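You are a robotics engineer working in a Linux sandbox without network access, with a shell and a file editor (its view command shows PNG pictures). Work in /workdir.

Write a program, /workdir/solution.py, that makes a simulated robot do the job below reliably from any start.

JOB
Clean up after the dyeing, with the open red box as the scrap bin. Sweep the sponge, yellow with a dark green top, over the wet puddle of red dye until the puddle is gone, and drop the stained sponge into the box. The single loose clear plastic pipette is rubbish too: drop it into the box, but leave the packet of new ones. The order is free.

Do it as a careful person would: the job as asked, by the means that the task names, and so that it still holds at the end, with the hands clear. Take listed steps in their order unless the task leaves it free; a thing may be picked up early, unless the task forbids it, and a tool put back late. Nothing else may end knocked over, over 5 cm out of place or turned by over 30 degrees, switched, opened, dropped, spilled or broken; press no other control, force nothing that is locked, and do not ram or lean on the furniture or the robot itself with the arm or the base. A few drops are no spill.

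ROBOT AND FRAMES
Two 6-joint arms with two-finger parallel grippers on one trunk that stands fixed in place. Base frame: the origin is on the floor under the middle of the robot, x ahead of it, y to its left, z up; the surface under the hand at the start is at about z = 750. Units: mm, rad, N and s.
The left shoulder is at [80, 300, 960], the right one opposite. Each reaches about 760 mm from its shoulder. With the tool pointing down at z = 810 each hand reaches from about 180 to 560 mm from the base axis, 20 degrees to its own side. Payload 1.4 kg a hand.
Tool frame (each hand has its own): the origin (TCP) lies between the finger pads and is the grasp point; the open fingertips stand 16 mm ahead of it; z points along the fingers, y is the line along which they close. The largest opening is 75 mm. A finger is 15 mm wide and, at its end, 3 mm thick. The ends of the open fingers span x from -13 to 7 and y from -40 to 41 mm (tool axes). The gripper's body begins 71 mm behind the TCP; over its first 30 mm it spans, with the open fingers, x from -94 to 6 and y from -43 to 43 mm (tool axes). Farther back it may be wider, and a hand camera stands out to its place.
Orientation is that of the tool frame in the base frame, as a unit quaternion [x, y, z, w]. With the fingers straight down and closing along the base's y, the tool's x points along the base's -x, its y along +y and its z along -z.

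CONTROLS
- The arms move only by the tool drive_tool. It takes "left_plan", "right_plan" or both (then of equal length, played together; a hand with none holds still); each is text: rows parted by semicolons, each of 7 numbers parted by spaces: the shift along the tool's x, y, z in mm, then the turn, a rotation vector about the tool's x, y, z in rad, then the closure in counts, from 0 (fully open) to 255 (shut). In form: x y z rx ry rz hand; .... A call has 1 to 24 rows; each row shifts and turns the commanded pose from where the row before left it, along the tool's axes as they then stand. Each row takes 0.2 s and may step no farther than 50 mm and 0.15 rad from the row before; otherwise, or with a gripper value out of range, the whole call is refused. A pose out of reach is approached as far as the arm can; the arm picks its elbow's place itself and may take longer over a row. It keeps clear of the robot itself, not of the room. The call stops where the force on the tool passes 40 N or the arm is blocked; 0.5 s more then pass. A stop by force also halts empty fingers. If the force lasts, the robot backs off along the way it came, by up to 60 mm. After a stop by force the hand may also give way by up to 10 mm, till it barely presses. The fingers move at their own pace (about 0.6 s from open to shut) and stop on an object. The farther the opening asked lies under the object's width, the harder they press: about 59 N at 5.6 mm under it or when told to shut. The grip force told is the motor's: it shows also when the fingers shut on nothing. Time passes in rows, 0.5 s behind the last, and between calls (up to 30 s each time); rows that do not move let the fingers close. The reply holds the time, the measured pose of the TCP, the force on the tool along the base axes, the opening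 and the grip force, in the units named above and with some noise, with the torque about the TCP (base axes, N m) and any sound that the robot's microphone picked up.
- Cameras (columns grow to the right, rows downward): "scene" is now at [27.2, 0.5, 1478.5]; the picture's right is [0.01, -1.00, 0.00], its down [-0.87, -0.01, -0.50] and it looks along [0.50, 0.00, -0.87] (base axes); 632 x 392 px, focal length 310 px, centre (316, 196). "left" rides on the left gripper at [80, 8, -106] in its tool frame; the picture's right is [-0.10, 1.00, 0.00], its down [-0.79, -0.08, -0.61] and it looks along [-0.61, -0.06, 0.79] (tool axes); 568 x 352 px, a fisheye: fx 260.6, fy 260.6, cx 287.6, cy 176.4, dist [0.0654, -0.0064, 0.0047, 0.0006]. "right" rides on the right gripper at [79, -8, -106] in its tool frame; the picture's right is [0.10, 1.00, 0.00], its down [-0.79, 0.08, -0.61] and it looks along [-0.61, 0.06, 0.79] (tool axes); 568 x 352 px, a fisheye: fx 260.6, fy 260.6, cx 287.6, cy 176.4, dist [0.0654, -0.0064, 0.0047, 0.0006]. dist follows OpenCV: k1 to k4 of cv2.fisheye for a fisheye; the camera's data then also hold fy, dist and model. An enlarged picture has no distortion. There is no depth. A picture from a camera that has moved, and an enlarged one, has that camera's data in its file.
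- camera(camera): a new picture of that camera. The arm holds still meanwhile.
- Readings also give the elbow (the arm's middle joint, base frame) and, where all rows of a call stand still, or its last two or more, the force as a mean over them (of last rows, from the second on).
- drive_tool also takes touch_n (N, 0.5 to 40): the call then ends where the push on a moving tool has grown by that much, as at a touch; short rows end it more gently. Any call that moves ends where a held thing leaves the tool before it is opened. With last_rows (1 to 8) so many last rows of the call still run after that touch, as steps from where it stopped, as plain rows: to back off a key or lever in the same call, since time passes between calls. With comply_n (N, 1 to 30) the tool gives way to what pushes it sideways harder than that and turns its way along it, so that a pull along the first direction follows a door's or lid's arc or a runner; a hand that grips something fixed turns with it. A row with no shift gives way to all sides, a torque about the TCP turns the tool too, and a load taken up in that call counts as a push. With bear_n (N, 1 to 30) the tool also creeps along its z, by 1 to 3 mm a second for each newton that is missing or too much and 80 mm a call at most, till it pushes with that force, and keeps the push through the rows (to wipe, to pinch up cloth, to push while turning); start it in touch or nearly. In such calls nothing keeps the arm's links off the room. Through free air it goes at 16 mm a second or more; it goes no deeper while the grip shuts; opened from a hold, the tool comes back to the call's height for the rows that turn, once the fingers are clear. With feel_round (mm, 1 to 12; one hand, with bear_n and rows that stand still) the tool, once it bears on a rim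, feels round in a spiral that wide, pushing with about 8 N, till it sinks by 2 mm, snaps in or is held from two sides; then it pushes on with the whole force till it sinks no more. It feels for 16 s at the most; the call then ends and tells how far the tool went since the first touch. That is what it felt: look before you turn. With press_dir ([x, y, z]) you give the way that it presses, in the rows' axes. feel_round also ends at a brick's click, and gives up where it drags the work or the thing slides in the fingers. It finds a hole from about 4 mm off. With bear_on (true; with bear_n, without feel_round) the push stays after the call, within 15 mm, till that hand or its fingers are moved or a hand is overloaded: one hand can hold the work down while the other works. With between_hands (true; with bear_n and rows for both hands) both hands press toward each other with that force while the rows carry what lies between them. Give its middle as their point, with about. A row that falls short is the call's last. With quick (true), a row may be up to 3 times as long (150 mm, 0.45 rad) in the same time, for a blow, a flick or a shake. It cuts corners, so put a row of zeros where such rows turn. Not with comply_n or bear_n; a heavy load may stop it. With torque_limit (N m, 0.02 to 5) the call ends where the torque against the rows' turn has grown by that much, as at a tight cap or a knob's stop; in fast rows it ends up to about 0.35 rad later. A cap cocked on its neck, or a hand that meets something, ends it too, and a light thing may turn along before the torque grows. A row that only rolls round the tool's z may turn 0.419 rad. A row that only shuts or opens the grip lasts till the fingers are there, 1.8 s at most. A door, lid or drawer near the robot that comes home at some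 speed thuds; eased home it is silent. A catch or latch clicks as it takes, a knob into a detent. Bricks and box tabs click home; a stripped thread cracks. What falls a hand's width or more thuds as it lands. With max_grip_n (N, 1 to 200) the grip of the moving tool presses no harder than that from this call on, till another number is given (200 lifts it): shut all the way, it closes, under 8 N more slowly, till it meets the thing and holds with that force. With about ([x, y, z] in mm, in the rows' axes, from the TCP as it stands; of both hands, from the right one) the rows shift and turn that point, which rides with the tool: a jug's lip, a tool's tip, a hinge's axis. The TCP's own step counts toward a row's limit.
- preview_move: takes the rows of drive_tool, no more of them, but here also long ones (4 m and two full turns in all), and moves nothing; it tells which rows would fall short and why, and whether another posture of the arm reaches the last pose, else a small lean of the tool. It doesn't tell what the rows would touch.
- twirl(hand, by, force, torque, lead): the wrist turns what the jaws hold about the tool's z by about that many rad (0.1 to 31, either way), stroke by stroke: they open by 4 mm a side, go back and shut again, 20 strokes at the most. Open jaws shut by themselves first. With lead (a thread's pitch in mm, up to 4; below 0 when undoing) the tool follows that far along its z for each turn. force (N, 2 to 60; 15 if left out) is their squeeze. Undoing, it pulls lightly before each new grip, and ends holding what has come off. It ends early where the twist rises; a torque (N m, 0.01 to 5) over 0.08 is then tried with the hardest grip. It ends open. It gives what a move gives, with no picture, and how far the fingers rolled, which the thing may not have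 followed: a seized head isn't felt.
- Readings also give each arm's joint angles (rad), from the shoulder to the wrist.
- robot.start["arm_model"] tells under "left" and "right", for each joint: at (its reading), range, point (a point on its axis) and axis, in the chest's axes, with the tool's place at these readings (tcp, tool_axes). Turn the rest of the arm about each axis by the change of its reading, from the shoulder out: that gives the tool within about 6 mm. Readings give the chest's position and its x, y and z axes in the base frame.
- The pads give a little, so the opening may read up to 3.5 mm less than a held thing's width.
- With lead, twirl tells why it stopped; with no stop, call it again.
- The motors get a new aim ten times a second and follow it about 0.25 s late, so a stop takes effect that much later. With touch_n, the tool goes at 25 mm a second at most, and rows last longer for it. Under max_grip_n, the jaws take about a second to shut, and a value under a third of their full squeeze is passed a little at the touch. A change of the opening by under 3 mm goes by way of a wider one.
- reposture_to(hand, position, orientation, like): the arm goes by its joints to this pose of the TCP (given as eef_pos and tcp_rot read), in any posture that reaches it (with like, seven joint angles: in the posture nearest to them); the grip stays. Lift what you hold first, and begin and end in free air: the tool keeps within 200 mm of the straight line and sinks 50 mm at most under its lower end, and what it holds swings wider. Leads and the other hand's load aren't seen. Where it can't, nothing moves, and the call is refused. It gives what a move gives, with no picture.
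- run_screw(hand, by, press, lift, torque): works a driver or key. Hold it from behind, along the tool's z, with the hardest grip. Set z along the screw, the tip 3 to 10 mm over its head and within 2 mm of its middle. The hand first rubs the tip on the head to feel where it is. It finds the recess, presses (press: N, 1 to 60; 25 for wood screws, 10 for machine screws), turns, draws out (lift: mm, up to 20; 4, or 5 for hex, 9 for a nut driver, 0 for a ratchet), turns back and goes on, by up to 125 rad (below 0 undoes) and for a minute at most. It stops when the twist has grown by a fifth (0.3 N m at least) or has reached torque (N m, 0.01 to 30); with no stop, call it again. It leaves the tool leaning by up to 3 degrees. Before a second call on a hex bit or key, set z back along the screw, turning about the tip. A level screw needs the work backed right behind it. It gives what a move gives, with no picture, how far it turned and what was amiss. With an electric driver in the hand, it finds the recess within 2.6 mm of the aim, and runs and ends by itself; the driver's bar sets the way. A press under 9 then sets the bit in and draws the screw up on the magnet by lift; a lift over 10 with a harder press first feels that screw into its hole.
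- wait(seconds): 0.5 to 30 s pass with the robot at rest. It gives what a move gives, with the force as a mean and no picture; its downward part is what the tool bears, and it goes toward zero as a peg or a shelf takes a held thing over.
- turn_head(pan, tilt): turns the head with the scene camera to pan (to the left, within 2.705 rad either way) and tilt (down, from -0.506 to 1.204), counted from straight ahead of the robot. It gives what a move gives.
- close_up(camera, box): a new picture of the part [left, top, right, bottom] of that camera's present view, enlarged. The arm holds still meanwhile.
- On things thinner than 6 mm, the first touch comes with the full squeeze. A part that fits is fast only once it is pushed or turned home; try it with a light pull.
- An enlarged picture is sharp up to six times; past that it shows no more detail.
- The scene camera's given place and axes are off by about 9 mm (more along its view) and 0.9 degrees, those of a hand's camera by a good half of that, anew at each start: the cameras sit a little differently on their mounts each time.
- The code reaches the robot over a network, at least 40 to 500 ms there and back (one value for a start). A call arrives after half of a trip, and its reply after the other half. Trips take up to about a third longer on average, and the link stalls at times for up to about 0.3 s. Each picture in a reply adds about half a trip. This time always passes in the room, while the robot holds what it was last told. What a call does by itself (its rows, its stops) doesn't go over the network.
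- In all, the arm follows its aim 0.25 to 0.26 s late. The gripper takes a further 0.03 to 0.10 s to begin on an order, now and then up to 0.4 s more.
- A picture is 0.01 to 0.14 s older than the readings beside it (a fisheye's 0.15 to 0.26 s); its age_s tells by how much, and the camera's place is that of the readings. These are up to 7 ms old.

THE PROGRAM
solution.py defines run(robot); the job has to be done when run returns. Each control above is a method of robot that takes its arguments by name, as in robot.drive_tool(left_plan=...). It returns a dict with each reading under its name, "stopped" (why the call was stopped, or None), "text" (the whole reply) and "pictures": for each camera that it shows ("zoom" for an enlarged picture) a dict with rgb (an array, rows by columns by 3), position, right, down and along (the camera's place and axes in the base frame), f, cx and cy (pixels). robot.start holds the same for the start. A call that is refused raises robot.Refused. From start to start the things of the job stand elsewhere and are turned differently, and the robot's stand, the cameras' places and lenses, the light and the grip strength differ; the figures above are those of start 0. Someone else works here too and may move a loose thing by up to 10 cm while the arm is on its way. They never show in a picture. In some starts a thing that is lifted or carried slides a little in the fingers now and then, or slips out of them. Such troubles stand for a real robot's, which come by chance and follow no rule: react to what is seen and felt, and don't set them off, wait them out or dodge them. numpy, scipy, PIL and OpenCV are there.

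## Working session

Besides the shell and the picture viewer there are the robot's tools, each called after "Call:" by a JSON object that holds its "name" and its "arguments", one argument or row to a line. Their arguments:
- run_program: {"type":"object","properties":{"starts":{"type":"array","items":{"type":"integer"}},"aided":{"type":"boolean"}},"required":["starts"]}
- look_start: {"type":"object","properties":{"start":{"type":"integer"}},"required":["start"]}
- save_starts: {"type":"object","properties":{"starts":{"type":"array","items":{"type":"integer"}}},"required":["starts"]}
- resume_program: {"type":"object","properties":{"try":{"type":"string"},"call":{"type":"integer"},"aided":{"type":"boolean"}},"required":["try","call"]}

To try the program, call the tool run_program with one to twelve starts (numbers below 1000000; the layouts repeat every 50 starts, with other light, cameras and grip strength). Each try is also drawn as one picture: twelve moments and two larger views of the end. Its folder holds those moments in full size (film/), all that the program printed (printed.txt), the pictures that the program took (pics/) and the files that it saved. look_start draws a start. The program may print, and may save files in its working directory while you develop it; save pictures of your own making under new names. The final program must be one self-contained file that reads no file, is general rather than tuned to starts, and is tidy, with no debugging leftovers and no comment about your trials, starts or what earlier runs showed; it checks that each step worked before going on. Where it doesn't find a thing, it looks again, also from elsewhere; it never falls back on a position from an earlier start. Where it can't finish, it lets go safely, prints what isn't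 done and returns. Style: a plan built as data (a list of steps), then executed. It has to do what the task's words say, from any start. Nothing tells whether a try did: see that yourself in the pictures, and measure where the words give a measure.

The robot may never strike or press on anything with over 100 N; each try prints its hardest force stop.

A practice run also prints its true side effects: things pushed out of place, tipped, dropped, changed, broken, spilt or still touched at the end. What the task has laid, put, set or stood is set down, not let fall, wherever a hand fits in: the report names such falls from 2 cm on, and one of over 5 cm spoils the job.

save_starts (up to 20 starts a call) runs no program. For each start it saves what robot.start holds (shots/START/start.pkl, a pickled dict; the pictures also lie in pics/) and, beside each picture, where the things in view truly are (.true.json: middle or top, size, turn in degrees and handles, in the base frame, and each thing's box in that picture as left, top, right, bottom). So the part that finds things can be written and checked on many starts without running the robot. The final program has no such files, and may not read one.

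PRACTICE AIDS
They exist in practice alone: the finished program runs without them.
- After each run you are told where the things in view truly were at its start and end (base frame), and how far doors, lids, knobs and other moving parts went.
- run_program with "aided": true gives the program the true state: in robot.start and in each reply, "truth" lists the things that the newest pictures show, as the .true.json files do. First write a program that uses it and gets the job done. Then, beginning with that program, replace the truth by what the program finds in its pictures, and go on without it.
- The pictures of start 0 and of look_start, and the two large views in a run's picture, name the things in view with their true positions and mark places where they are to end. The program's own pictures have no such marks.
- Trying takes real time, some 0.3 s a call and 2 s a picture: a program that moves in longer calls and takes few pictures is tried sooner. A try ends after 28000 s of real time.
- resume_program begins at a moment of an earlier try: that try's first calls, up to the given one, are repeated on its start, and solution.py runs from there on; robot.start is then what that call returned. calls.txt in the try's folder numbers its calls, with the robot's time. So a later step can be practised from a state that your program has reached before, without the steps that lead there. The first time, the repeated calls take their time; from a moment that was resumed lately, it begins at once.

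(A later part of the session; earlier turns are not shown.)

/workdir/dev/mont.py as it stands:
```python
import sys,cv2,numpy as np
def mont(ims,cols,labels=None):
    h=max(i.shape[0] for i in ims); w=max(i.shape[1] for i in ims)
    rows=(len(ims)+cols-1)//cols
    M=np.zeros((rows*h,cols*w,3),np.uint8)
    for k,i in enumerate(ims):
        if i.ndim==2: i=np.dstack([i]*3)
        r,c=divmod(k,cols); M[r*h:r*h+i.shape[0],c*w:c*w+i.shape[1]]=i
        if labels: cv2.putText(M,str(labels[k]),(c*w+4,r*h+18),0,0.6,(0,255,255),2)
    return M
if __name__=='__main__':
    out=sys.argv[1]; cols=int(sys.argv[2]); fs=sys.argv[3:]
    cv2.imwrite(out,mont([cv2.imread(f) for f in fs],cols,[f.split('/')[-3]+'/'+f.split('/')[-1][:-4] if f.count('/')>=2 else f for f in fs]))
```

```bash
cd /workdir/dev; cat p4_job.py; cat wrap.py logs.py t_plan.py
```

```text
# ---------------------------------------------------------------- choosing poses

# What a hand holds: its outline in tool axes, and the tool's pitch at which it lies level.
Load = namedtuple('Load', 'name points pitch least_gap')
Choice = namedtuple('Choice', 'position rotation pitch', defaults=(0.0,))


def lacking(value, wanted):
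    return np.maximum(wanted - value, 0)


def plan_grasp(hand, spot, yaws, opening, box, roll_cost, keep=None):
    """The best pose with the fingertips at spot and the hand facing along one of these yaws."""
    yaw, pitch, roll = grid(yaws, np.radians(np.arange(0, 39, 3)), np.radians(span(30, 3))).T
    rotations = tool_rotation(yaw, pitch, roll)
    positions = spot - rotations @ TIP
    slack = np.minimum(*(hand.arm.slack(positions + UP * lift, rotations) for lift in (0, 60)))
    clearance = box_clearance(box, placed(hand_shape(opening), positions, rotations))
    cost = (20 * abs(pitch - 0.35) + roll_cost * abs(roll) + 6 * abs(wrapped(yaw - hand.arm.bearing(spot)))
            + 0.6 * lacking(slack, 25) + lacking(clearance, 30))
    if keep is not None:
        cost += 40 * Rotation.from_matrix(keep.T @ rotations).magnitude()
    cost[(slack < 4) | (clearance < 6)] = np.inf
    best = np.argmin(cost)
    return Choice(positions[best], rotations[best], pitch[best]) if np.isfinite(cost[best]) else None


def sponge_grasp(hand, sponge, box, keep=None):
    spot = np.r_[sponge.place[:2], TABLE + sponge.size[2] - 19]
    return plan_grasp(hand, spot, [sponge.yaw, sponge.yaw + np.pi], WIDE_OPEN, box, 90, keep)


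def pipette_grasp(hand, pipette, box, keep=None):
    spot = np.r_[(pipette.place + BULB * heading(pipette.yaw))[:2], TABLE + 3]
    return plan_grasp(hand, spot, [pipette.yaw, pipette.yaw + np.pi], PIPETTE_OPENING, box, 120, keep)


def pipette_load(pipette, position, rotation, pitch):
    """The pipette as a hand at this pose holds it, from the bulb's end to the tip."""
    line = pipette.place + np.outer(np.linspace(-PIPETTE_HALF, PIPETTE_HALF, 9), heading(pipette.yaw))
    return Load('pipette', (line - position) @ rotation, pitch, 4.0)


def pipette_fall_cost(points):
    """For pipettes in the box's axes: best is one that slopes and has a diagonal to topple along."""
    line = points[:, -1] - points[:, 0]
    low = np.where(line[:, 2:] > 0, points[:, 0], points[:, -1])
    toward = (line * np.sign(line[:, 2:] + 1e-9))[:, :2] / np.linalg.norm(line[:, :2], axis=1, keepdims=True)
    run = ((BOX_HALF - np.sign(toward) * low[:, :2]) / np.maximum(abs(toward), 1e-6)).min(1)
    return 0.6 * lacking(run, 150) + lacking(abs(line[:, 2]), 80) + lacking(125, abs(line[:, 2]))


def sponge_fall_cost(points):
    """For sponges in the box's axes: best is one that lies level."""
    return 0.3 * np.ptp(points[..., 2], axis=1)


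FALL_COSTS = {'pipette': pipette_fall_cost, 'sponge': sponge_fall_cost}
RELEASE_OPENINGS = {'pipette': 38.0, 'sponge': 72.0}
PIPETTE_OPENING = 30.0


def plan_drop(hand, load, box, least_margin):
    """The best pose from which to let the load fall into the box, or None.

    The load's lower end is under the rim and all of it is at least least_margin inside the walls.
    """
    bearing = hand.arm.bearing(box.place)
    angles = np.radians(grid(-np.arange(0, 81, 8), span(48, 12), span(108, 9)))
    rotations = turned(bearing) @ Rotation.from_euler('YXZ', angles).as_matrix() @ FINGERS_DOWN
    rotations = rotations[abs(rotations[:, 2, 1]) < 0.55]
    outline = load.points @ np.swapaxes(turned(-box.yaw) @ rotations, 1, 2)
    low, high = outline.min(1), outline.max(1)
    origins = -np.c_[(low + high)[:, :2] / 2, low[:, 2]]
    shifts = grid(span(21, 7), span(21, 7), [0])
    margins = (BOX_HALF - 2 - (high - low)[:, None, :2] / 2 - abs(shifts[:, :2])).min(-1)
    turn, shift = np.nonzero(margins >= least_margin)
    origins, rotations = origins[turn] + shifts[shift], rotations[turn]
    positions = origins @ turned(box.yaw).T + np.r_[box.place[:2], RIM]
    slack = np.minimum(*(hand.arm.slack(positions + UP * lift, rotations) for lift in (-20, 25)))
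    cost = (FALL_COSTS[load.name](outline[turn] + origins[:, None]) + 2 * lacking(margins[turn, shift], 24)
            + lacking(slack, 22) + 20 * abs(rotations[:, 2, 1]) + 10 * (1 + rotations[:, 2, 2]))
    hopeful = np.flatnonzero(slack > 5)
    hopeful = hopeful[np.argsort(cost[hopeful])[:600]]
    shape = hand_shape(RELEASE_OPENINGS[load.name])
    best, least = None, np.inf
    for depth in (10, 20, 30, 45, 60):
        lowered = positions[hopeful] - UP * depth
        clear = box_clearance(box, placed(shape, lowered, rotations[hopeful])) > 16
        clear &= hand.arm.slack(lowered, rotations[hopeful]) > 5
        hopeful, lowered = hopeful[clear], lowered[clear]
        if len(hopeful) and cost[hopeful[0]] - 0.3 * depth < least:
            best, least = Choice(lowered[0], rotations[hopeful[0]]), cost[hopeful[0]] - 0.3 * depth
    return best


def plan_wipe(hand, spot, box):
    """The pose with the sponge flat on this spot from which strokes to both sides are free."""
    yaws = hand.arm.bearing(spot) + np.radians(span(100, 10))
    rotations = tool_rotation(yaws, hand.load.pitch)
    outline = hand.load.points @ np.swapaxes(rotations, 1, 2)
    positions = spot - np.c_[outline.mean(1)[:, :2], outline.min(1)[:, 2]]
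    slack, clearance = [], []
    for along, across in grid([-LANE, LANE], [-STROKE, 0, STROKE]):
        ends = positions + along * heading(yaws) + across * rotations[..., 1]
        slack.append(hand.arm.slack(ends, rotations))
        clearance.append(box_clearance(box, placed(hand.shape(), ends, rotations)))
    slack, clearance = np.min(slack, 0), np.min(clearance, 0)
    cost = 10 * abs(yaws - hand.arm.bearing(spot)) + 0.6 * lacking(slack, 30) + 1.5 * lacking(clearance, 30)
    best = np.argmin(np.where(slack > -10, cost, np.inf))
    if slack[best] <= -10:
        raise Trouble('the puddle is out of reach')
    return Choice(positions[best], rotations[best])


STROKE, LANE = 48.0, 12.0                    # half a wiping stroke, and how far the strokes lie apart


def plan_set_down(giver, taker, picture, box):
    """Where giver can lay the pipette on bare wood so that taker can bring it to the box."""
    area, step = (250, 680, -300, 150), 2.0
    view, _ = top_view(picture, area, TABLE, step)
    bare = cv2.morphologyEx((colours(view)['wood'] > 0.5).astype(np.uint8), cv2.MORPH_CLOSE, np.ones((2, 2)))
    room = cv2.distanceTransform(np.pad(bare, 1), cv2.DIST_L2, 3)[1:-1, 1:-1] * step

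    def room_at(points):
        return sample(room, ((points[..., :2] - [area[0], area[2]]) / step)[..., ::-1] + 0.5)

    axis = giver.load.points[-1] - giver.load.points[0]
    x, y, yaw = grid(np.arange(300, 620, 15), np.arange(-240, 120, 15), np.radians(span(105, 15))).T
    bulbs = np.c_[x, y, np.full(len(x), TABLE + PIPETTE_RADIUS)]
    lines = bulbs[:, None] + (np.linspace(-PIPETTE_HALF, PIPETTE_HALF, 12) - BULB)[:, None] * heading(yaw)[:, None]
    free = np.minimum(room_at(lines).min(1), room_at(bulbs[:, None])[:, 0] - 14)
    rotations = tool_rotation(yaw + np.pi * (axis[0] > 0), giver.load.pitch)
    positions = np.c_[x, y, np.full(len(x), TABLE + 3)] - rotations @ TIP
    theirs = tool_rotation(yaw, 0.4)
    slack = np.minimum(giver.arm.slack(positions + 40 * UP, rotations), taker.arm.slack(positions + 40 * UP, theirs))
    cost = 2 * lacking(free, 40) + lacking(slack, 30) + 8 * abs(yaw)
    hopeful = np.flatnonzero((free > 15) & (slack > 6))
    hopeful = hopeful[np.argsort(cost[hopeful])[:300]]
    for facing in (rotations, theirs):
        points = placed(hand_shape(PIPETTE_OPENING), positions[hopeful], facing[hopeful])
        clearance = box_clearance(box, points)
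        cost[hopeful] += np.where(clearance > 15, lacking(clearance, 35), np.inf)
    if not len(hopeful) or not np.isfinite(cost[hopeful].min()):
        return None
    best = hopeful[np.argmin(cost[hopeful])]
    return Choice(positions[best], rotations[best])


# ---------------------------------------------------------------- the job

class Job:
    """The hands, the head camera, what is known of the table, and the steps that clean it."""

    HEAD_POSES = [(0.0, 0.95), (-0.3, 0.85), (0.3, 1.05)]
    BIN_AREA = (270.0, 900.0, -380.0, 130.0)
    PIPETTE_AREAS = [(330.0, 740.0, 20.0, 430.0), (280.0, 700.0, -330.0, 120.0), (520.0, 900.0, -380.0, 200.0)]

    def __init__(self, robot):
        self.robot = robot
        self.left, self.right = self.hands = Hand(robot, 'left'), Hand(robot, 'right')
        self.gains = wood_gains(robot.start['pictures']['scene']['rgb'])
        self.head, self.frame = None, None
        self.offset = np.zeros(3)            # from where the head camera sees things to where the hands find them
        self.box = self.puddle = None

    # looking

    def turn_head(self, head):
        if head != self.head:
            self.robot.turn_head(pan=head[0], tilt=head[1])
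            self.head, self.frame = head, take_picture(self.robot, 'scene', self.gains)

    def view(self, area, height=0.0):
        """An enlarged head picture of this part of the table."""
        corners = grid(area[:2], area[2:], [TABLE, TABLE + height])
        picture = take_close_up(self.robot, 'scene', self.gains, self.frame, corners)
        return dict(picture, position=picture['position'] + self.offset)

    def clear_view(self):
        for hand in self.hands:
            hand.park()

    def search(self, name, find):
        """Look for something with the hands out of the way, if need be from several head poses."""
        self.clear_view()
        for head in self.HEAD_POSES:
            self.turn_head(head)
            found = find()
            if found:
                return found
        raise Trouble('the %s is not to be seen' % name)

    def learn_offset(self, seen, found):
        """Trim the head camera by where a hand found a thing; a large difference is a moved thing."""
        shift = (found.place - seen.place) * [1, 1, 0]
        if np.linalg.norm(self.offset + shift) < 34 and abs(wrapped(found.yaw - seen.yaw, np.pi)) < 0.2:
            self.offset = self.offset + shift
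            self.box = self.box._replace(place=self.box.place + shift)

    def locate_box(self):
        self.box = self.search('box', lambda: find_box(self.view(self.BIN_AREA)))

    def box_has_moved(self):
        """Look at the box again past the arms; True if it is not where it was."""
        area = around(self.box.place, 190)
        seen = find_box(self.view(area, BOX_HEIGHT))
        if (seen and np.linalg.norm(seen.place - self.box.place) < 10
                and abs(wrapped(seen.yaw - self.box.yaw, np.pi / 2)) < 0.15):
            return False
        before = self.box
        self.locate_box()
        return np.linalg.norm(before.place - self.box.place) > 3

    def loose_sponge(self):
        picture = self.view(self.BIN_AREA)
        sponge = find_sponge(picture, WORK_AREA) or find_sponge(self.view(WORK_AREA), WORK_AREA)
        if sponge and np.linalg.norm((sponge.place - self.box.place)[:2]) > BOX_HALF + 10:
            if not behind_box(picture, self.box, sponge.place[None, None]).all():
                return sponge
        return None

    def loose_pipette(self):
        for area in self.PIPETTE_AREAS:
            rough = find_pipette(self.view(area), area, self.box)
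            if rough:
                near = around(rough.place, 105)
                pipette = find_pipette(self.view(near), near, self.box)
                if pipette:
                    return pipette
        return None

    # handling

    def pick_sponge(self):
        hand = self.right
        self.locate_box()
        seen = sponge = self.search('sponge', self.loose_sponge)
        hand.fingers(WIDE_OPEN)
        grasp = None
        for _ in range(5):
            aim, grasp = sponge, sponge_grasp(hand, sponge, self.box, grasp and grasp.rotation)
            if not grasp:
                raise Trouble('the sponge is out of reach')
            hover = grasp.position + 42 * UP
            if np.linalg.norm(hover - hand.position) > 45:
                hand.travel(hover, grasp.rotation)
            hand.move(hover, grasp.rotation, tolerance=3)
            sponge = find_sponge(hand.look(), around(aim.place, 130))
            if not sponge:
                raise Trouble('the sponge is not where it was')
            if np.linalg.norm(sponge.place - aim.place) < 5 and abs(wrapped(sponge.yaw - aim.yaw, np.pi)) < 0.12:
                break
        else:
            raise Trouble('the hand does not come to rest over the sponge')
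        position = grasp.position + (sponge.place - aim.place) * [1, 1, 0]
        hand.move(position, grasp.rotation, tolerance=3, stride=10)
        hand.fingers(0.58 * sponge.size[1], max_grip_n=200)
        level = tool_rotation(0, grasp.pitch)
        corners = grid(*[[-half, 0, half] for half in sponge.size / 2]) + [0, 0, 19 - sponge.size[2] / 2]
        hand.load = Load('sponge', corners @ level + TIP, grasp.pitch, 5.0)
        hand.rise()
        if not self.holds_sponge():
            raise Trouble('the sponge did not come up with the hand')
        self.learn_offset(seen, sponge)

    def holds_sponge(self):
        hand = self.right
        if hand.holds():
            picture = hand.look()
            middle = project(picture, placed(hand.load.points, hand.position, hand.rotation)[None])
            paint = colours(picture['rgb'])
            if sample(softened(paint['green'] + paint['yellow'], 8), middle).mean() < 0.15:
                hand.load = None
        return hand.load is not None

    def pick_pipette(self, hand, seen):
        """Pinch the bulb between the fingertips, looking again at each height on the way down."""
        hand.fingers(PIPETTE_OPENING)
        pipette, grasp, heights = seen, None, [55, 20]
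        for _ in range(8):
            aim, grasp = pipette, pipette_grasp(hand, pipette, self.box, grasp and grasp.rotation)
            if not grasp:
                raise Trouble('the pipette is out of reach')
            hover = grasp.position + heights[0] * UP
            if np.linalg.norm((hover - hand.position)[:2]) > 30:
                hand.travel(hover, grasp.rotation)
            hand.move(hover, grasp.rotation, tolerance=2.5, stride=15)
            pipette = self.pipette_under(hand, aim)
            miss = (pipette.place + BULB * heading(pipette.yaw) - aim.place - BULB * heading(aim.yaw)) @ turned(aim.yaw)
            askew = abs(wrapped(pipette.yaw - aim.yaw))
            if np.linalg.norm(miss) > 25 or askew > 0.3:
                heights = [55, 20]
            elif len(heights) > 1 or (abs(miss[0]) < 6 and abs(miss[1]) < 3.5 and askew < 0.1):
                heights.pop(0)
                if not heights:
                    break
        else:
            raise Trouble('the hand does not come to rest over the pipette')
        hand.move(hand.position - 12 * UP, grasp.rotation, tolerance=15, stride=6)
        hand.touch_down(2)
        resting = hand.position + hand.rotation @ TIP
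        hand.fingers(0.0, max_grip_n=20)
        if not 7 < hand.gap < 15:
            hand.fingers(PIPETTE_OPENING)
            raise Trouble('the fingers shut to %.0f mm, not on the bulb' % hand.gap)
        facing = np.arctan2(*(-hand.rotation[1::-1, 0]))
        yaw = facing + np.pi * (abs(wrapped(facing - pipette.yaw)) > np.pi / 2)
        held = Thing(resting + (PIPETTE_RADIUS - 3) * UP - BULB * heading(yaw), yaw, 0.0)
        hand.load = pipette_load(held, hand.position, hand.rotation, grasp.pitch)
        hand.rise()
        if not hand.holds():
            raise Trouble('the pipette did not come up with the hand')
        self.learn_offset(seen, pipette)

    def pipette_under(self, hand, expected):
        """The pipette as the hand's camera sees it, near where it is expected or else farther off."""
        ends = expected.place + grid([-100, 60], [-35, 35], [0]) @ turned(expected.yaw).T
        pipette = (find_pipette(hand.look(ends), around(expected.place, 110))
                   or find_pipette(hand.look(), around(expected.place, 190), self.box))
        if not pipette:
            raise Trouble('the pipette is not where it was')
        return pipette

    def set_down(self, hand, place):
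        hand.travel(place.position, place.rotation)
        hand.move(place.position + 25 * UP, place.rotation, tolerance=4)
        hand.move(place.position + 8 * UP, place.rotation, tolerance=15, stride=6)
        hand.touch_down(2)
        hand.load = None
        hand.fingers(PIPETTE_OPENING)
        hand.move(hand.position + 35 * UP, place.rotation, tolerance=20, stride=8)

    def drop_in_box(self, hand, margins):
        """Lower the load into the box and let go. False if this hand cannot get it there."""
        name = hand.load.name
        for _ in range(4):
            drop = next(filter(None, (plan_drop(hand, hand.load, self.box, margin) for margin in margins)), None)
            if not drop:
                return False
            hand.travel(drop.position, drop.rotation)
            hand.move(*hand.raised(drop.position, drop.rotation), tolerance=5)
            if not self.box_has_moved() and np.linalg.norm((hand.position - drop.position)[:2]) < 40:
                break
        else:
            raise Trouble('the box does not stay put')
        hand.move(drop.position, drop.rotation, tolerance=5, stride=10)
        if not hand.holds():
            raise Trouble('the %s slipped out on the way to the box' % name)
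        hand.load = None
        hand.fingers(RELEASE_OPENINGS[name])
        self.robot.wait(seconds=1.0)
        hand.rise()
        return True

    def rub(self, spot):
        """Sweep the sponge to and fro over this spot, bearing lightly on the table."""
        hand = self.right
        flat = plan_wipe(hand, spot, self.box)
        hand.travel(flat.position, flat.rotation)
        hand.move(flat.position + 15 * UP, flat.rotation, tolerance=4)
        hand.touch_down(3)
        across = flat.rotation[:, 1]
        along = np.cross(across, UP)
        for lane in (0, LANE, -LANE, 0):
            if not hand.holds():
                raise Trouble('the sponge slipped out while wiping')
            here = np.r_[flat.position[:2], hand.position[2]]
            ends = [here + lane * along + side * STROKE * across for side in (1, -1, 1, -1, 0)]
            hand.follow([(end, hand.rotation) for end in ends], stride=20, **hand.bearing_down(4))
        hand.move(flat.position + 50 * UP, flat.rotation, tolerance=10)

    # steps

    def get_ready(self):
        """Move the hands out of the view, and find out how their cameras sit."""
        self.turn_head(self.HEAD_POSES[0])
        for hand in self.hands:
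            pictures = [balanced(self.robot.start['pictures'][hand.side], hand.gains)]
            hand.park()
            for turn in (0.4, -0.8, 0.0):
                if hand.camera_shift is None:
                    pictures.append(hand.look())
                    hand.camera_shift = camera_shift(pictures, hand.position, hand.rotation, hand.gap)
                if hand.camera_shift is None:
                    hand.move(hand.position, turned(turn) @ hand.rotation)
        self.locate_box()

    def bin_pipette(self):
        """Bring the pipette to the box, by way of the table if the hand that has it cannot reach."""
        for _ in range(2):
            self.locate_box()
            pipette = self.search('pipette', self.loose_pipette)
            hand = self.hand_for(pipette)
            self.pick_pipette(hand, pipette)
            if self.drop_in_box(hand, (19,) if hand is self.left else (19, 14, 8)):
                break
            self.locate_box()
            other = self.right if hand is self.left else self.left
            place = plan_set_down(hand, other, self.view((250, 680, -300, 150)), self.box)
            if not place:
                raise Trouble('there is no room to hand the pipette over')
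            self.set_down(hand, place)
        else:
            raise Trouble('neither hand gets the pipette to the box')
        self.clear_view()
        if self.loose_pipette():
            raise Trouble('the pipette lies outside the box')

    def hand_for(self, pipette):
        """The hand on the pipette's side of the table, or else the one that reaches it."""
        for hand in (self.left, self.right) if pipette.place[1] > 70 else (self.right, self.left):
            if pipette_grasp(hand, pipette, self.box):
                return hand
        raise Trouble('the pipette is out of reach')

    def wipe_puddle(self):
        """Wipe until two looks in a row show clean wood."""
        if not self.puddle:
            self.puddle = self.search('puddle', lambda: find_puddle(self.view(self.BIN_AREA), self.box))
            self.puddle = self.puddle._replace(place=self.puddle.place - self.offset)
        if not self.holds_sponge():
            self.pick_sponge()
        stain = puddle = self.puddle._replace(place=self.puddle.place + self.offset)
        clean = 0
        for _ in range(8):
            self.box_has_moved()
            self.rub(stain.place)
            stain = self.search('wiped spot', lambda: find_stain(self.view(around(puddle.place, 100)), puddle, self.box))
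            clean = clean + 1 if stain.score < 0.015 else 0
            if clean == 2:
                return
            if clean:
                stain = puddle
        raise Trouble('some dye is left on the table')

    def bin_sponge(self):
        if not self.holds_sponge():
            self.pick_sponge()
        if not self.drop_in_box(self.right, (14, 8, 0)):
            raise Trouble('the box is out of reach')
        self.clear_view()
        if self.loose_sponge():
            raise Trouble('the sponge lies outside the box')

    def stand_clear(self):
        self.clear_view()

    def recover(self):
        for hand in self.hands:
            hand.holds()
            hand.rise()


Step = namedtuple('Step', 'goal action tries needs', defaults=(None,))

PLAN = [
    Step('get ready', Job.get_ready, 2),
    Step('drop the pipette into the box', Job.bin_pipette, 5, 'get ready'),
    Step('wipe up the puddle', Job.wipe_puddle, 5, 'get ready'),
    Step('drop the sponge into the box', Job.bin_sponge, 5, 'wipe up the puddle'),
    Step('move the hands clear', Job.stand_clear, 2),
]


def carry_out(job, step):
    for _ in range(step.tries):
        try:
            step.action(job)
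            return True
        except (Trouble, job.robot.Refused) as trouble:
            print('%s: %s' % (step.goal, trouble))
            job.recover()
    return False


def run(robot):
    job, done = Job(robot), set()
    for step in PLAN:
        if (step.needs is None or step.needs in done) and carry_out(job, step):
            done.add(step.goal)
    for step in PLAN:
        print('%s: %s' % ('done' if step.goal in done else 'NOT done', step.goal))


# ---- development wrapper ----
import pickle as _pk, sys as _sys, time as _time
_TRACE = []
def _who():
    f, names = _sys._getframe(2), []
    while f:
        if isinstance(f.f_locals.get('self'), Job) and not f.f_code.co_name.startswith('<'): names.append(f.f_code.co_name)
        f = f.f_back
    return '/'.join(names[::-1][1:] or names)
class _Spy:
    def __init__(s, robot):
        s._r = robot; s.start = robot.start; s.Refused = robot.Refused; s.log = []; s.t = 0
        s._add('start', {}, robot.start, '')
    def _add(s, n, kw, r, tag):
        e = {k: v for k, v in r.items() if k != 'pictures'}
        e['pictures'] = {c: {k: (v if k != 'rgb' else cv2.imencode('.png', np.ascontiguousarray(v))[1]) for k, v in p.items()} for c, p in r.get('pictures', {}).items()}
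        s.log.append((n, kw, e, tag)); s.t = r.get('time', s.t)
        if r.get('stopped'): _note('STOP ' + r['stopped'])
    def __getattr__(s, n):
        f = getattr(s._r, n)
        def g(**kw):
            r = f(**kw); s._add(n, kw, r, _who()); return r
        return g
def _fmt(v):
    if isinstance(v, Thing): return '%s yaw %.0f s %.3f %s' % (v.place.round(1), np.degrees(v.yaw), v.score, np.round(v.size, 1) if v.size is not None else '')
    if isinstance(v, Choice): return '%s z%s x%s' % (v.position.round(0), v.rotation[:, 2].round(2), v.rotation[:, 0].round(2))
    return str(np.round(v, 1)) if isinstance(v, np.ndarray) else str(v)
def _note(t): _TRACE.append('%d t%.0f %s' % (len(_spy.log) - 1, _spy.t, t))
def _traced(name, f):
    def g(*a, **k):
        v = f(*a, **k); _note('%s %s' % (name, _fmt(v))); return v
    return g
for _n in [n for n in list(globals()) if n.startswith(('find_', 'plan_')) or n == 'camera_shift']: globals()[_n] = _traced(_n, globals()[_n])
_print = print
def print(*a): _print(*a); _note('PRINT ' + ' '.join(map(str, a)))
_run = run
def run(robot):
    global _spy
    _spy = _Spy(robot)
    try: _run(_spy)
    finally:
        _pk.dump(_spy.log, open('log.pkl', 'wb')); open('trace.txt', 'w').write('\n'.join(_TRACE) + '\n')
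import pickle,cv2,glob,numpy as np
from mont import mont
def load(path):
    L=pickle.load(open(path+'/log.pkl','rb'))
    for n,kw,e,tag in L:
        for p in e['pictures'].values(): p['rgb']=cv2.imdecode(p['rgb'],1)
    return L
def pics(path):
    return [(i,tag,c,p,e) for i,(n,kw,e,tag) in enumerate(load(path)) for c,p in e['pictures'].items()]
def show(path,out,sel=None,cols=3,scale=1.0):
    P=[x for x in pics(path) if (sel is None and x[0]>0) or (sel is not None and sel(x))]
    M=mont([cv2.resize(x[3]['rgb'][...,::-1],None,fx=scale,fy=scale,interpolation=cv2.INTER_AREA) for x in P],cols,['%d %s'%(x[0],x[1]) for x in P]); cv2.imwrite(out,M)
import pickle,json,time,types
from main import *
for s in range(36):
    d=pickle.load(open(f'../shots/{s}/start.pkl','rb')); rb=types.SimpleNamespace(start=d)
    T={}
    for c in ['scene','left','right']:
        for t in json.load(open(f'../shots/{s}/pics/000_{c}.true.json'))['things']: T[t['name']]=t
    L,R=Hand(rb,'left'),Hand(rb,'right')
    box=Thing(np.array(T['gift box']['centre']),np.radians(T['gift box']['yaw']),1)
    pp=Thing(np.array(T['pipette']['centre']),np.radians(33),1)
    t=time.time()
    g=pipette_grasp(L,pp,box); ld=pipette_load(pp,*g); dr=plan_drop(L,ld,box,19)
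    o='%d L%.0f p%.0f '%(s,np.linalg.norm((box.place-L.arm.base)[:2]),np.degrees(g.pitch))
    def desc(h,ld,dr):
        if not dr: return 'NONE'
        P=(placed(ld.points,dr.position,dr.rotation)-box.place)@turned(box.yaw); po=np.degrees(h.arm.posture(dr.position,dr.rotation)[3:]).round()
        if ld.name=='pipette': return '%s>%s %s'%((P[0]-[0,0,49]).round().astype(int),(P[-1]-[0,0,49]).round().astype(int),po)
        return 'm%.0f z%.0f..%.0f %s'%(63.5-abs(P[:,:2]).max(),P[:,2].min()-49,P[:,2].max()-49,po)
    o+=desc(L,ld,dr)
    if not dr:
        L.load=ld; pic=balanced(d['pictures']['scene'],wood_gains(d['pictures']['scene']['rgb'])); pl=plan_set_down(L,R,pic,box)
        if pl:
            P=placed(ld.points,pl.position,pl.rotation); p2=Thing(P[4],np.arctan2(*(P[-1]-P[0])[1::-1]),1); g=pipette_grasp(R,p2,box); ld=pipette_load(p2,*g)
            o+=' relay %s %.0f '%(p2.place[:2].round(),np.degrees(p2.yaw))+desc(R,ld,plan_drop(R,ld,box,19))
        else: o+=' NOROOM'
    ts=T['sponge']; c=np.array(ts['corners']); e=max(c[1]-c[0],c[2]-c[1],key=lambda v:np.linalg.norm(v[:2]))
    sp=Thing(np.array(ts['centre']),np.arctan2(e[1],e[0]),1,SPONGE_SIZE); g=sponge_grasp(R,sp,box)
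    ld=Load('sponge',(grid(*[[-h,0,h] for h in sp.size/2])+[0,0,3])@tool_rotation(0,g.pitch)+TIP,g.pitch,5)
    o+=' | sp p%.0f r%.0f '%(np.degrees(g.pitch),np.degrees(np.arcsin(g.rotation[2,1])))+desc(R,ld,plan_drop(R,ld,box,14))
    print(o)
print(time.time()-t)
```

Call:
{"name": "run_program", "arguments": {
  "starts": [0],
  "aided": true
}}

```text
start 0: the program crashed; ended at 282 s after 242 calls; force stops 0; side effects: paper cup was pushed out of place; wick was pushed out of place; sponge is still touched; picture: runs/007_start0/film.png
truly, at the start (base frame, mm): sponge middle [357.0, 10.0, 766.0]; gift box middle [591.0, -107.0, 798.0], turned 106.0 degrees; pipette middle [494.0, 262.0, 758.0], turned 33.0 degrees; place mat middle [477.0, 299.0, 751.0], turned -90.0 degrees; square glass middle [510.0, 351.0, 780.0], turned -93.0 degrees; wooden wick holder middle [498.0, 285.0, 752.0], turned 38.0 degrees; spice mould middle [425.0, 425.0, 760.0], turned -90.0 degrees; melting pot middle [488.0, 168.0, 773.0], turned -89.0 degrees; paper cup middle [542.0, 439.0, 796.0], turned 108.0 degrees; long candle wick middle [582.0, 334.0, 757.0], turned -85.0 degrees; fragrance bottle cap middle [567.0, 504.0, 806.0], turned -98.0 degrees; fragrance bottle middle [567.0, 504.0, 780.0], turned -98.0 degrees; short candle wick middle [680.0, -305.0, 756.0], turned 6.0 degrees; short candle wick middle [680.0, -280.0, 756.0], turned 3.0 degrees; short candle wick middle [680.0, -254.0, 756.0], turned 0.0 degrees; taper candle middle [713.0, 247.0, 962.0], turned -90.0 degrees
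truly, at the end (base frame, mm): sponge middle [359.0, 11.0, 776.0]; gift box middle [593.0, -118.0, 799.0], turned 110.0 degrees; pipette middle [419.0, -73.0, 757.0], turned 28.0 degrees; spice mould middle [428.0, 428.0, 760.0], turned -91.0 degrees; melting pot middle [489.0, 172.0, 773.0], turned -90.0 degrees; paper cup middle [520.0, 515.0, 796.0], turned 95.0 degrees; long candle wick middle [590.0, -116.0, 760.0], turned 153.0 degrees; square glass middle [511.0, 351.0, 780.0], turned -93.0 degrees; place mat middle [479.0, 303.0, 751.0], turned -91.0 degrees; wooden wick holder middle [500.0, 287.0, 752.0], turned 38.0 degrees; fragrance bottle cap middle [570.0, 506.0, 806.0], turned -98.0 degrees; paper towel middle [421.0, 694.0, 751.0], its own corners [[312.0, 583.0, 754.0], [528.0, 581.0, 753.0], [530.0, 806.0, 757.0], [314.0, 808.0, 754.0]], 100% lying open; fragrance bottle middle [570.0, 506.0, 780.0], turned -98.0 degrees; paper towel middle [431.0, 705.0, 750.0], its own corners [[371.0, 562.0, 750.0], [577.0, 652.0, 750.0], [491.0, 849.0, 752.0], [285.0, 759.0, 748.0]], 100% lying open; short candle wick middle [680.0, -254.0, 756.0], turned 0.0 degrees; short candle wick middle [680.0, -280.0, 756.0], turned 3.0 degrees
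to the box: the left hand was stopped: stopped in row 3 (left hand): the arm was blocked (hand on something outside); the commanded pose is now the measured one
drop the pipette into the box: the pipette lies outside the box
wipe up the puddle: the right hand was stopped: stopped in row 2 (right hand): the held thing left the tool; the commanded pose is now the measured one
Traceback (most recent call last):
  File "solution.py", line 1065, in carry_out
    step.action(job)
    ~~~~~~~~~~~^^^^^
  File "solution.py", line 1019, in wipe_puddle
    self.pick_sponge()
    ~~~~~~~~~~~~~~~~^^
  File "solution.py", line 858, in pick_sponge
    hand.rise()
    ~~~~~~~~~^^
  File "solution.py", line 541, in rise
    self.move(position, rotation, tolerance=12)
    ~~~~~~~~~^^^^^^^^^^^^^^^^^^^^^^^^^^^^^^^^^^
  File "solution.py", line 522, in move
    self.follow([(position, rotation)], stride)
    ~~~~~~~~~~~^^^^^^^^^^^^^^^^^^^^^^^^^^^^^^^^
  File "solution.py", line 517, in follow
    raise Trouble('the %s hand was stopped: %s' % (self.side, stopped))
<run_path>.Trouble: the right hand was stopped: stopped in row 2 (right hand): the held thing left the tool; the commanded pose is now the measured one

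During handling of the above exception, another exception occurred:

Traceback (most recent call last):
  File "solution.py", line 1121, in run
    try: _run(_spy)
         ~~~~^^^^^^
  File "solution.py", line 1076, in run
    if (step.needs is None or step.needs in done) and carry_out(job, step):
                                                      ~~~~~~~~~^^^^^^^^^^^
  File "solution.py", line 1069, in carry_out
    job.recover()
    ~~~~~~~~~~~^^
  File "solution.py", line 1048, in recover
    hand.rise()
    ~~~~~~~~~^^
  File "solution.py", line 541, in rise
    self.move(position, rotation, tolerance=12)
    ~~~~~~~~~^^^^^^^^^^^^^^^^^^^^^^^^^^^^^^^^^^
  File "solution.py", line 522, in move
    self.follow([(position, rotation)], stride)
    ~~~~~~~~~~~^^^^^^^^^^^^^^^^^^^^^^^^^^^^^^^^
  File "solution.py", line 517, in follow
    raise Trouble('the %s hand was stopped: %s' % (self.side, stopped))
<run_path>.Trouble: the right hand was stopped: stopped in row 2 (right hand): the held thing left the tool; the commanded pose is now the measured one
```

```bash
cd /workdir/runs/007_start0; cat trace.txt | cut -c1-200; cat printed.txt | head -20
```

```text
4 t4 camera_shift [-5.8  4.2  3.7]
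6 t8 camera_shift [-3.   4.3 12.1]
7 t8 find_box [ 584.7 -111.1  798.5] yaw 15 s 0.886 
8 t8 find_box [ 584.7 -111.1  798.5] yaw 15 s 0.888 
9 t8 find_pipette [485.5 266.8 756.3] yaw 34 s 7.492 [ 7.6  7.5  9.5 10.6  8.5 11.6 12.6]
10 t8 find_pipette [486.5 267.2 756.3] yaw 34 s 8.510 [ 8.8  8.5  8.5  9.4 11.1 11.6 15.4]
10 t8 plan_grasp [432. 231. 767.] z[ 0.3   0.2  -0.93] x[-0.78 -0.52 -0.36]
11 t11 plan_grasp [432. 231. 767.] z[ 0.3   0.2  -0.93] x[-0.78 -0.52 -0.36]
16 t18 find_pipette [492.7 256.2 756.3] yaw 35 s 6.903 [ 7.6  6.9  9.3 10.7 11.2 10.7 11.8]
16 t18 plan_grasp [439. 218. 767.] z[ 0.29  0.21 -0.93] x[-0.76 -0.54 -0.36]
20 t20 find_pipette [490.2 257.8 756.3] yaw 35 s 10.659 [11.3 11.  12.7 14.2 15.5 10.7 13.6]
26 t30 plan_drop None
28 t35 find_box [ 588.5 -119.5  798.5] yaw 15 s 0.887 
29 t35 plan_set_down [ 353. -109.  767.] z[ 0.31  0.18 -0.93] x[-0.81 -0.47 -0.36]
43 t62 find_box [ 588.5 -119.9  798.5] yaw 15 s 0.888 
44 t62 find_pipette [582.4 308.2 756.3] yaw 270 s 2.082 [2.5 2.1 4.4 8.3 5.2 2.4 2.2]
45 t62 find_pipette [581.4 318.2 756.3] yaw 272 s 1.482 [1.7 1.5 1.7 2.1 4.  1.5 2.1]
45 t62 plan_grasp [579. 369. 767.] z[ 0.04  0.36 -0.93] x[ 0.04 -0.93 -0.36]
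46 t64 plan_grasp [579. 369. 767.] z[ 0.04  0.36 -0.93] x[ 0.04 -0.93 -0.36]
51 t70 find_pipette [586.2 366.2 756.3] yaw 281 s 3.354 [3.8 3.5 3.4 3.4 6.2 5.7 6.5]
51 t70 plan_grasp [575. 415. 767.] z[ 0.02  0.37 -0.93] x[ 0.22 -0.91 -0.36]
60 t78 find_pipette None
61 t78 find_pipette [506.4 452.1 756.3] yaw 112 s 1.205 [2.5 1.3 2.  1.8 3.  5.4 1.2]
61 t78 plan_grasp [530. 391. 767.] z[-0.13  0.33 -0.93] x[ 0.34 -0.87 -0.36]
67 t84 find_pipette [492.6 490.7 756.3] yaw 110 s 1.421 [1.4 1.6 1.9 2.2 1.9 3.1 4.7]
67 t84 plan_grasp [515. 429. 767.] z[-0.12  0.34 -0.93] x[ 0.32 -0.88 -0.36]
74 t90 find_pipette [497.6 517.2 756.3] yaw 103 s 1.337 [1.5 1.4 1.3 3.4 1.7 4.1 2.1]
74 t90 plan_grasp [512. 453. 767.] z[-0.08  0.35 -0.93] x[ 0.2  -0.91 -0.36]
78 t93 find_pipette None
79 t93 find_pipette [670.7 637.5 756.3] yaw 257 s 1.467 [1.5 3.2 1.5 1.7 3.4 1.7 1.7]
79 t93 plan_grasp None
79 t93 PRINT drop the pipette into the box: the pipette is out of reach
83 t100 find_box [ 588.6 -120.6  798.5] yaw 15 s 0.886 
84 t100 find_pipette [436.3 183.6 756.3] yaw 7 s 2.160 [3.7 5.  2.2 4.  2.9 6.2 2.2]
85 t100 find_pipette [420.5 181.1 756.3] yaw 8 s 1.109 [1.2 1.7 8.6 8.8 7.5 7.2 1.1]
85 t100 plan_grasp [356. 171. 767.] z[ 0.35  0.05 -0.93] x[-0.92 -0.14 -0.36]
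86 t102 plan_grasp [356. 171. 767.] z[ 0.35  0.05 -0.93] x[-0.92 -0.14 -0.36]
90 t108 find_pipette None
91 t108 find_pipette [540.2 308.3 756.3] yaw 282 s 2.012 [2.2 3.9 2.1 4.9 2.4 4.9 2. ]
91 t108 plan_grasp [527. 373. 767.] z[ 0.07 -0.35 -0.93] x[-0.19  0.91 -0.36]
97 t118 find_pipette [466.1 268.5 756.3] yaw 257 s 1.247 [1.6 1.2 2.1 3.  3.1 1.7 1.3]
97 t118 plan_grasp [480. 333. 767.] z[-0.08 -0.35 -0.93] x[ 0.2   0.91 -0.36]
107 t127 find_pipette None
108 t127 find_pipette None
108 t127 PRINT drop the pipette into the box: the pipette is not where it was
113 t139 find_box [ 588.6 -120.6  798.5] yaw 15 s 0.888 
114 t139 find_pipette [444.3 184.1 756.3] yaw 7 s 1.782 [7.3 8.2 4.6 3.5 1.9 1.8 2. ]
115 t139 find_pipette None
116 t139 find_pipette [ 405.1 -254.4  756.3] yaw 86 s 1.018 [1.  1.9 1.4 1.  1.4 1.1 2.3]
117 t139 find_pipette None
118 t139 find_pipette [844.8 151.7 756.3] yaw 85 s 1.776 [3.3 2.9 2.  2.  3.5 3.7 1.8]
119 t139 find_pipette [844.8 152.7 756.3] yaw 85 s 2.132 [3.4 2.5 2.2 2.8 4.3 3.7 2.1]
119 t139 plan_grasp None
119 t139 plan_grasp None
119 t139 PRINT drop the pipette into the box: the pipette is out of reach
120 t139 find_box [ 588.4 -120.   798.5] yaw 15 s 0.890 
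121 t139 find_pipette [582.6 304.9 756.3] yaw 274 s 1.676 [3.4 1.7 2.1 8.8 6.7 1.8 6.7]
122 t139 find_pipette [582.3 300.9 756.3] yaw 273 s 1.545 [ 1.7  2.1  2.3  4.9  5.1  1.5 10.3]
122 t139 plan_grasp [579. 351. 767.] z[ 0.03  0.36 -0.93] x[ 0.07 -0.93 -0.36]
123 t144 plan_grasp [579. 351. 767.] z[ 0.03  0.36 -0.93] x[ 0.07 -0.93 -0.36]
130 t152 find_pipette [527.3 398.  756.3] yaw 102 s 1.107 [1.1 1.3 6.9 5.3 1.1 3.9 2. ]
130 t152 plan_grasp [541. 334. 767.] z[-0.07  0.35 -0.93] x[ 0.19 -0.91 -0.36]
139 t159 find_pipette None
140 t159 find_pipette [579.9 387.4 756.3] yaw 100 s 1.668 [ 1.8  1.7  5.2 10.6  2.8  1.8  2.3]
140 t159 plan_grasp [589. 323. 768.] z[ 0.05  0.32 -0.95] x[ 0.19 -0.93 -0.31]
146 t165 find_pipette None
147 t165 find_pipette [560.7 407.  756.3] yaw 278 s 1.858 [1.9 2.6 2.5 1.9 3.  2.7 6.1]
147 t165 plan_grasp [553. 457. 767.] z[-0.    0.36 -0.93] x[ 0.15 -0.92 -0.36]
152 t171 find_pipette None
153 t171 find_pipette [484.5 531.  756.3] yaw 109 s 2.442 [2.4 5.5 5.4 3.7 4.2 5.  3.5]
153 t171 plan_grasp [506. 469. 767.] z[-0.12  0.34 -0.93] x[ 0.31 -0.88 -0.36]
162 t179 find_pipette [549.9 568.3 756.3] yaw 87 s 2.624 [4.5 3.4 2.8 4.7 2.6 8.9 3.3]
162 t179 plan_grasp [546. 501. 766.] z[ 0.03  0.45 -0.89] x[-0.05 -0.89 -0.45]
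171 t188 find_pipette [547.5 562.7 756.3] yaw 91 s 1.625 [3.8 1.6 1.7 1.9 3.4 2.6 2.6]
171 t188 plan_grasp [548. 495. 766.] z[-0.    0.5  -0.87] x[ 0.01 -0.87 -0.5 ]
173 t191 STOP stopped in row 3 (left hand): the arm was blocked (hand on something outside); the commanded pose is now the measured one
173 t191 PRINT drop the pipette into the box: the left hand was stopped: stopped in row 3 (left hand): the arm was blocked (hand on something outside); the commanded pose is now the measured one
177 t196 find_box [ 588.2 -119.9  798.5] yaw 15 s 0.888 
178 t196 find_pipette [582.6 316.2 756.3] yaw 271 s 1.628 [3.5 1.7 2.4 7.3 7.9 6.9 1.6]
179 t196 find_pipette [582.6 301.2 756.3] yaw 274 s 1.204 [ 1.3  1.3  2.   5.5  6.   1.2 11.1]
179 t196 plan_grasp [578. 351. 767.] z[ 0.02  0.36 -0.93] x[ 0.08 -0.93 -0.36]
180 t198 plan_grasp [578. 351. 767.] z[ 0.02  0.36 -0.93] x[ 0.08 -0.93 -0.36]
186 t205 find_pipette [586.9 349.4 756.3] yaw 279 s 1.222 [7.4 1.2 1.9 2.  4.7 2.6 1.2]
186 t205 plan_grasp [578. 399. 767.] z[ 0.04  0.37 -0.93] x[ 0.18 -0.92 -0.36]
192 t210 find_pipette [589.4 365.6 756.3] yaw 280 s 1.991 [3.  3.3 3.  2.6 5.5 3.3 2. ]
192 t210 plan_grasp [580. 415. 767.] z[ 0.04  0.37 -0.93] x[ 0.19 -0.91 -0.36]
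198 t214 find_pipette [588.  368.9 756.3] yaw 279 s 2.250 [4.5 3.1 2.3 2.5 5.2 2.5 2.6]
203 t224 plan_drop [ 602. -135.  935.] z[ 0.74 -0.59 -0.31] x[-0.24  0.19 -0.95]
208 t234 find_box [ 590.1 -132.1  798.5] yaw 19 s 0.851 
211 t241 find_box [ 589.8 -130.4  798.5] yaw 20 s 0.883 
211 t241 plan_drop [ 608. -131.  894.] z[ 0.44 -0.88 -0.16] x[-0.4  -0.04 -0.91]
214 t247 find_box [ 590.1 -132.9  798.5] yaw 18 s 0.870 
222 t261 find_pipette [456.8 188.7 756.3] yaw 7 s 1.443 [2.5 8.2 7.2 2.3 1.4 1.9 3.7]
223 t261 find_pipette [373.6 177.1 756.3] yaw 187 s 1.895 [1.9 4.4 5.6 9.4 4.4 6.1 2. ]
223 t261 PRINT drop the pipette into the box: the pipette lies outside the box
224 t261 find_puddle [ 431.5 -190.5  750. ] yaw 0 s 1336.000 35.0
225 t261 find_box [ 589.6 -130.4  798.5] yaw 20 s 0.878 
226 t261 find_sponge [349.2   2.  766. ] yaw -3 s 0.974 [90. 60. 32.]
227 t264 plan_grasp [342.   2. 777.] z[ 0.36 -0.02 -0.93] x[-0.93  0.05 -0.36]
234 t274 find_sponge [354.2  11.3 766. ] yaw -5 s 0.926 [90. 60. 32.]
234 t274 plan_grasp [347.  12. 777.] z[ 0.36 -0.03 -0.93] x[-0.93  0.08 -0.36]
237 t276 find_sponge [353.2  11.7 766. ] yaw -4 s 0.934 [90. 60. 32.]
240 t280 STOP stopped in row 1 (right hand): the held thing left the tool; the commanded pose is now the measured one
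241 t281 STOP stopped in row 2 (right hand): the held thing left the tool; the commanded pose is now the measured one
241 t281 PRINT wipe up the puddle: the right hand was stopped: stopped in row 2 (right hand): the held thing left the tool; the commanded pose is now the measured one
242 t282 STOP stopped in row 2 (right hand): the held thing left the tool; the commanded pose is now the measured one
drop the pipette into the box: the pipette is out of reach
drop the pipette into the box: the pipette is not where it was
drop the pipette into the box: the pipette is out of reach
drop the pipette into the box: the left hand was stopped: stopped in row 3 (left hand): the arm was blocked (hand on something outside); the commanded pose is now the measured one
drop the pipette into the box: the pipette lies outside the box
wipe up the puddle: the right hand was stopped: stopped in row 2 (right hand): the held thing left the tool; the commanded pose is now the measured one
Traceback (most recent call last):
  File "solution.py", line 1065, in carry_out
    step.action(job)
    ~~~~~~~~~~~^^^^^
  File "solution.py", line 1019, in wipe_puddle
    self.pick_sponge()
    ~~~~~~~~~~~~~~~~^^
  File "solution.py", line 858, in pick_sponge
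    hand.rise()
    ~~~~~~~~~^^
  File "solution.py", line 541, in rise
    self.move(position, rotation, tolerance=12)
    ~~~~~~~~~^^^^^^^^^^^^^^^^^^^^^^^^^^^^^^^^^^
  File "solution.py", line 522, in move
```

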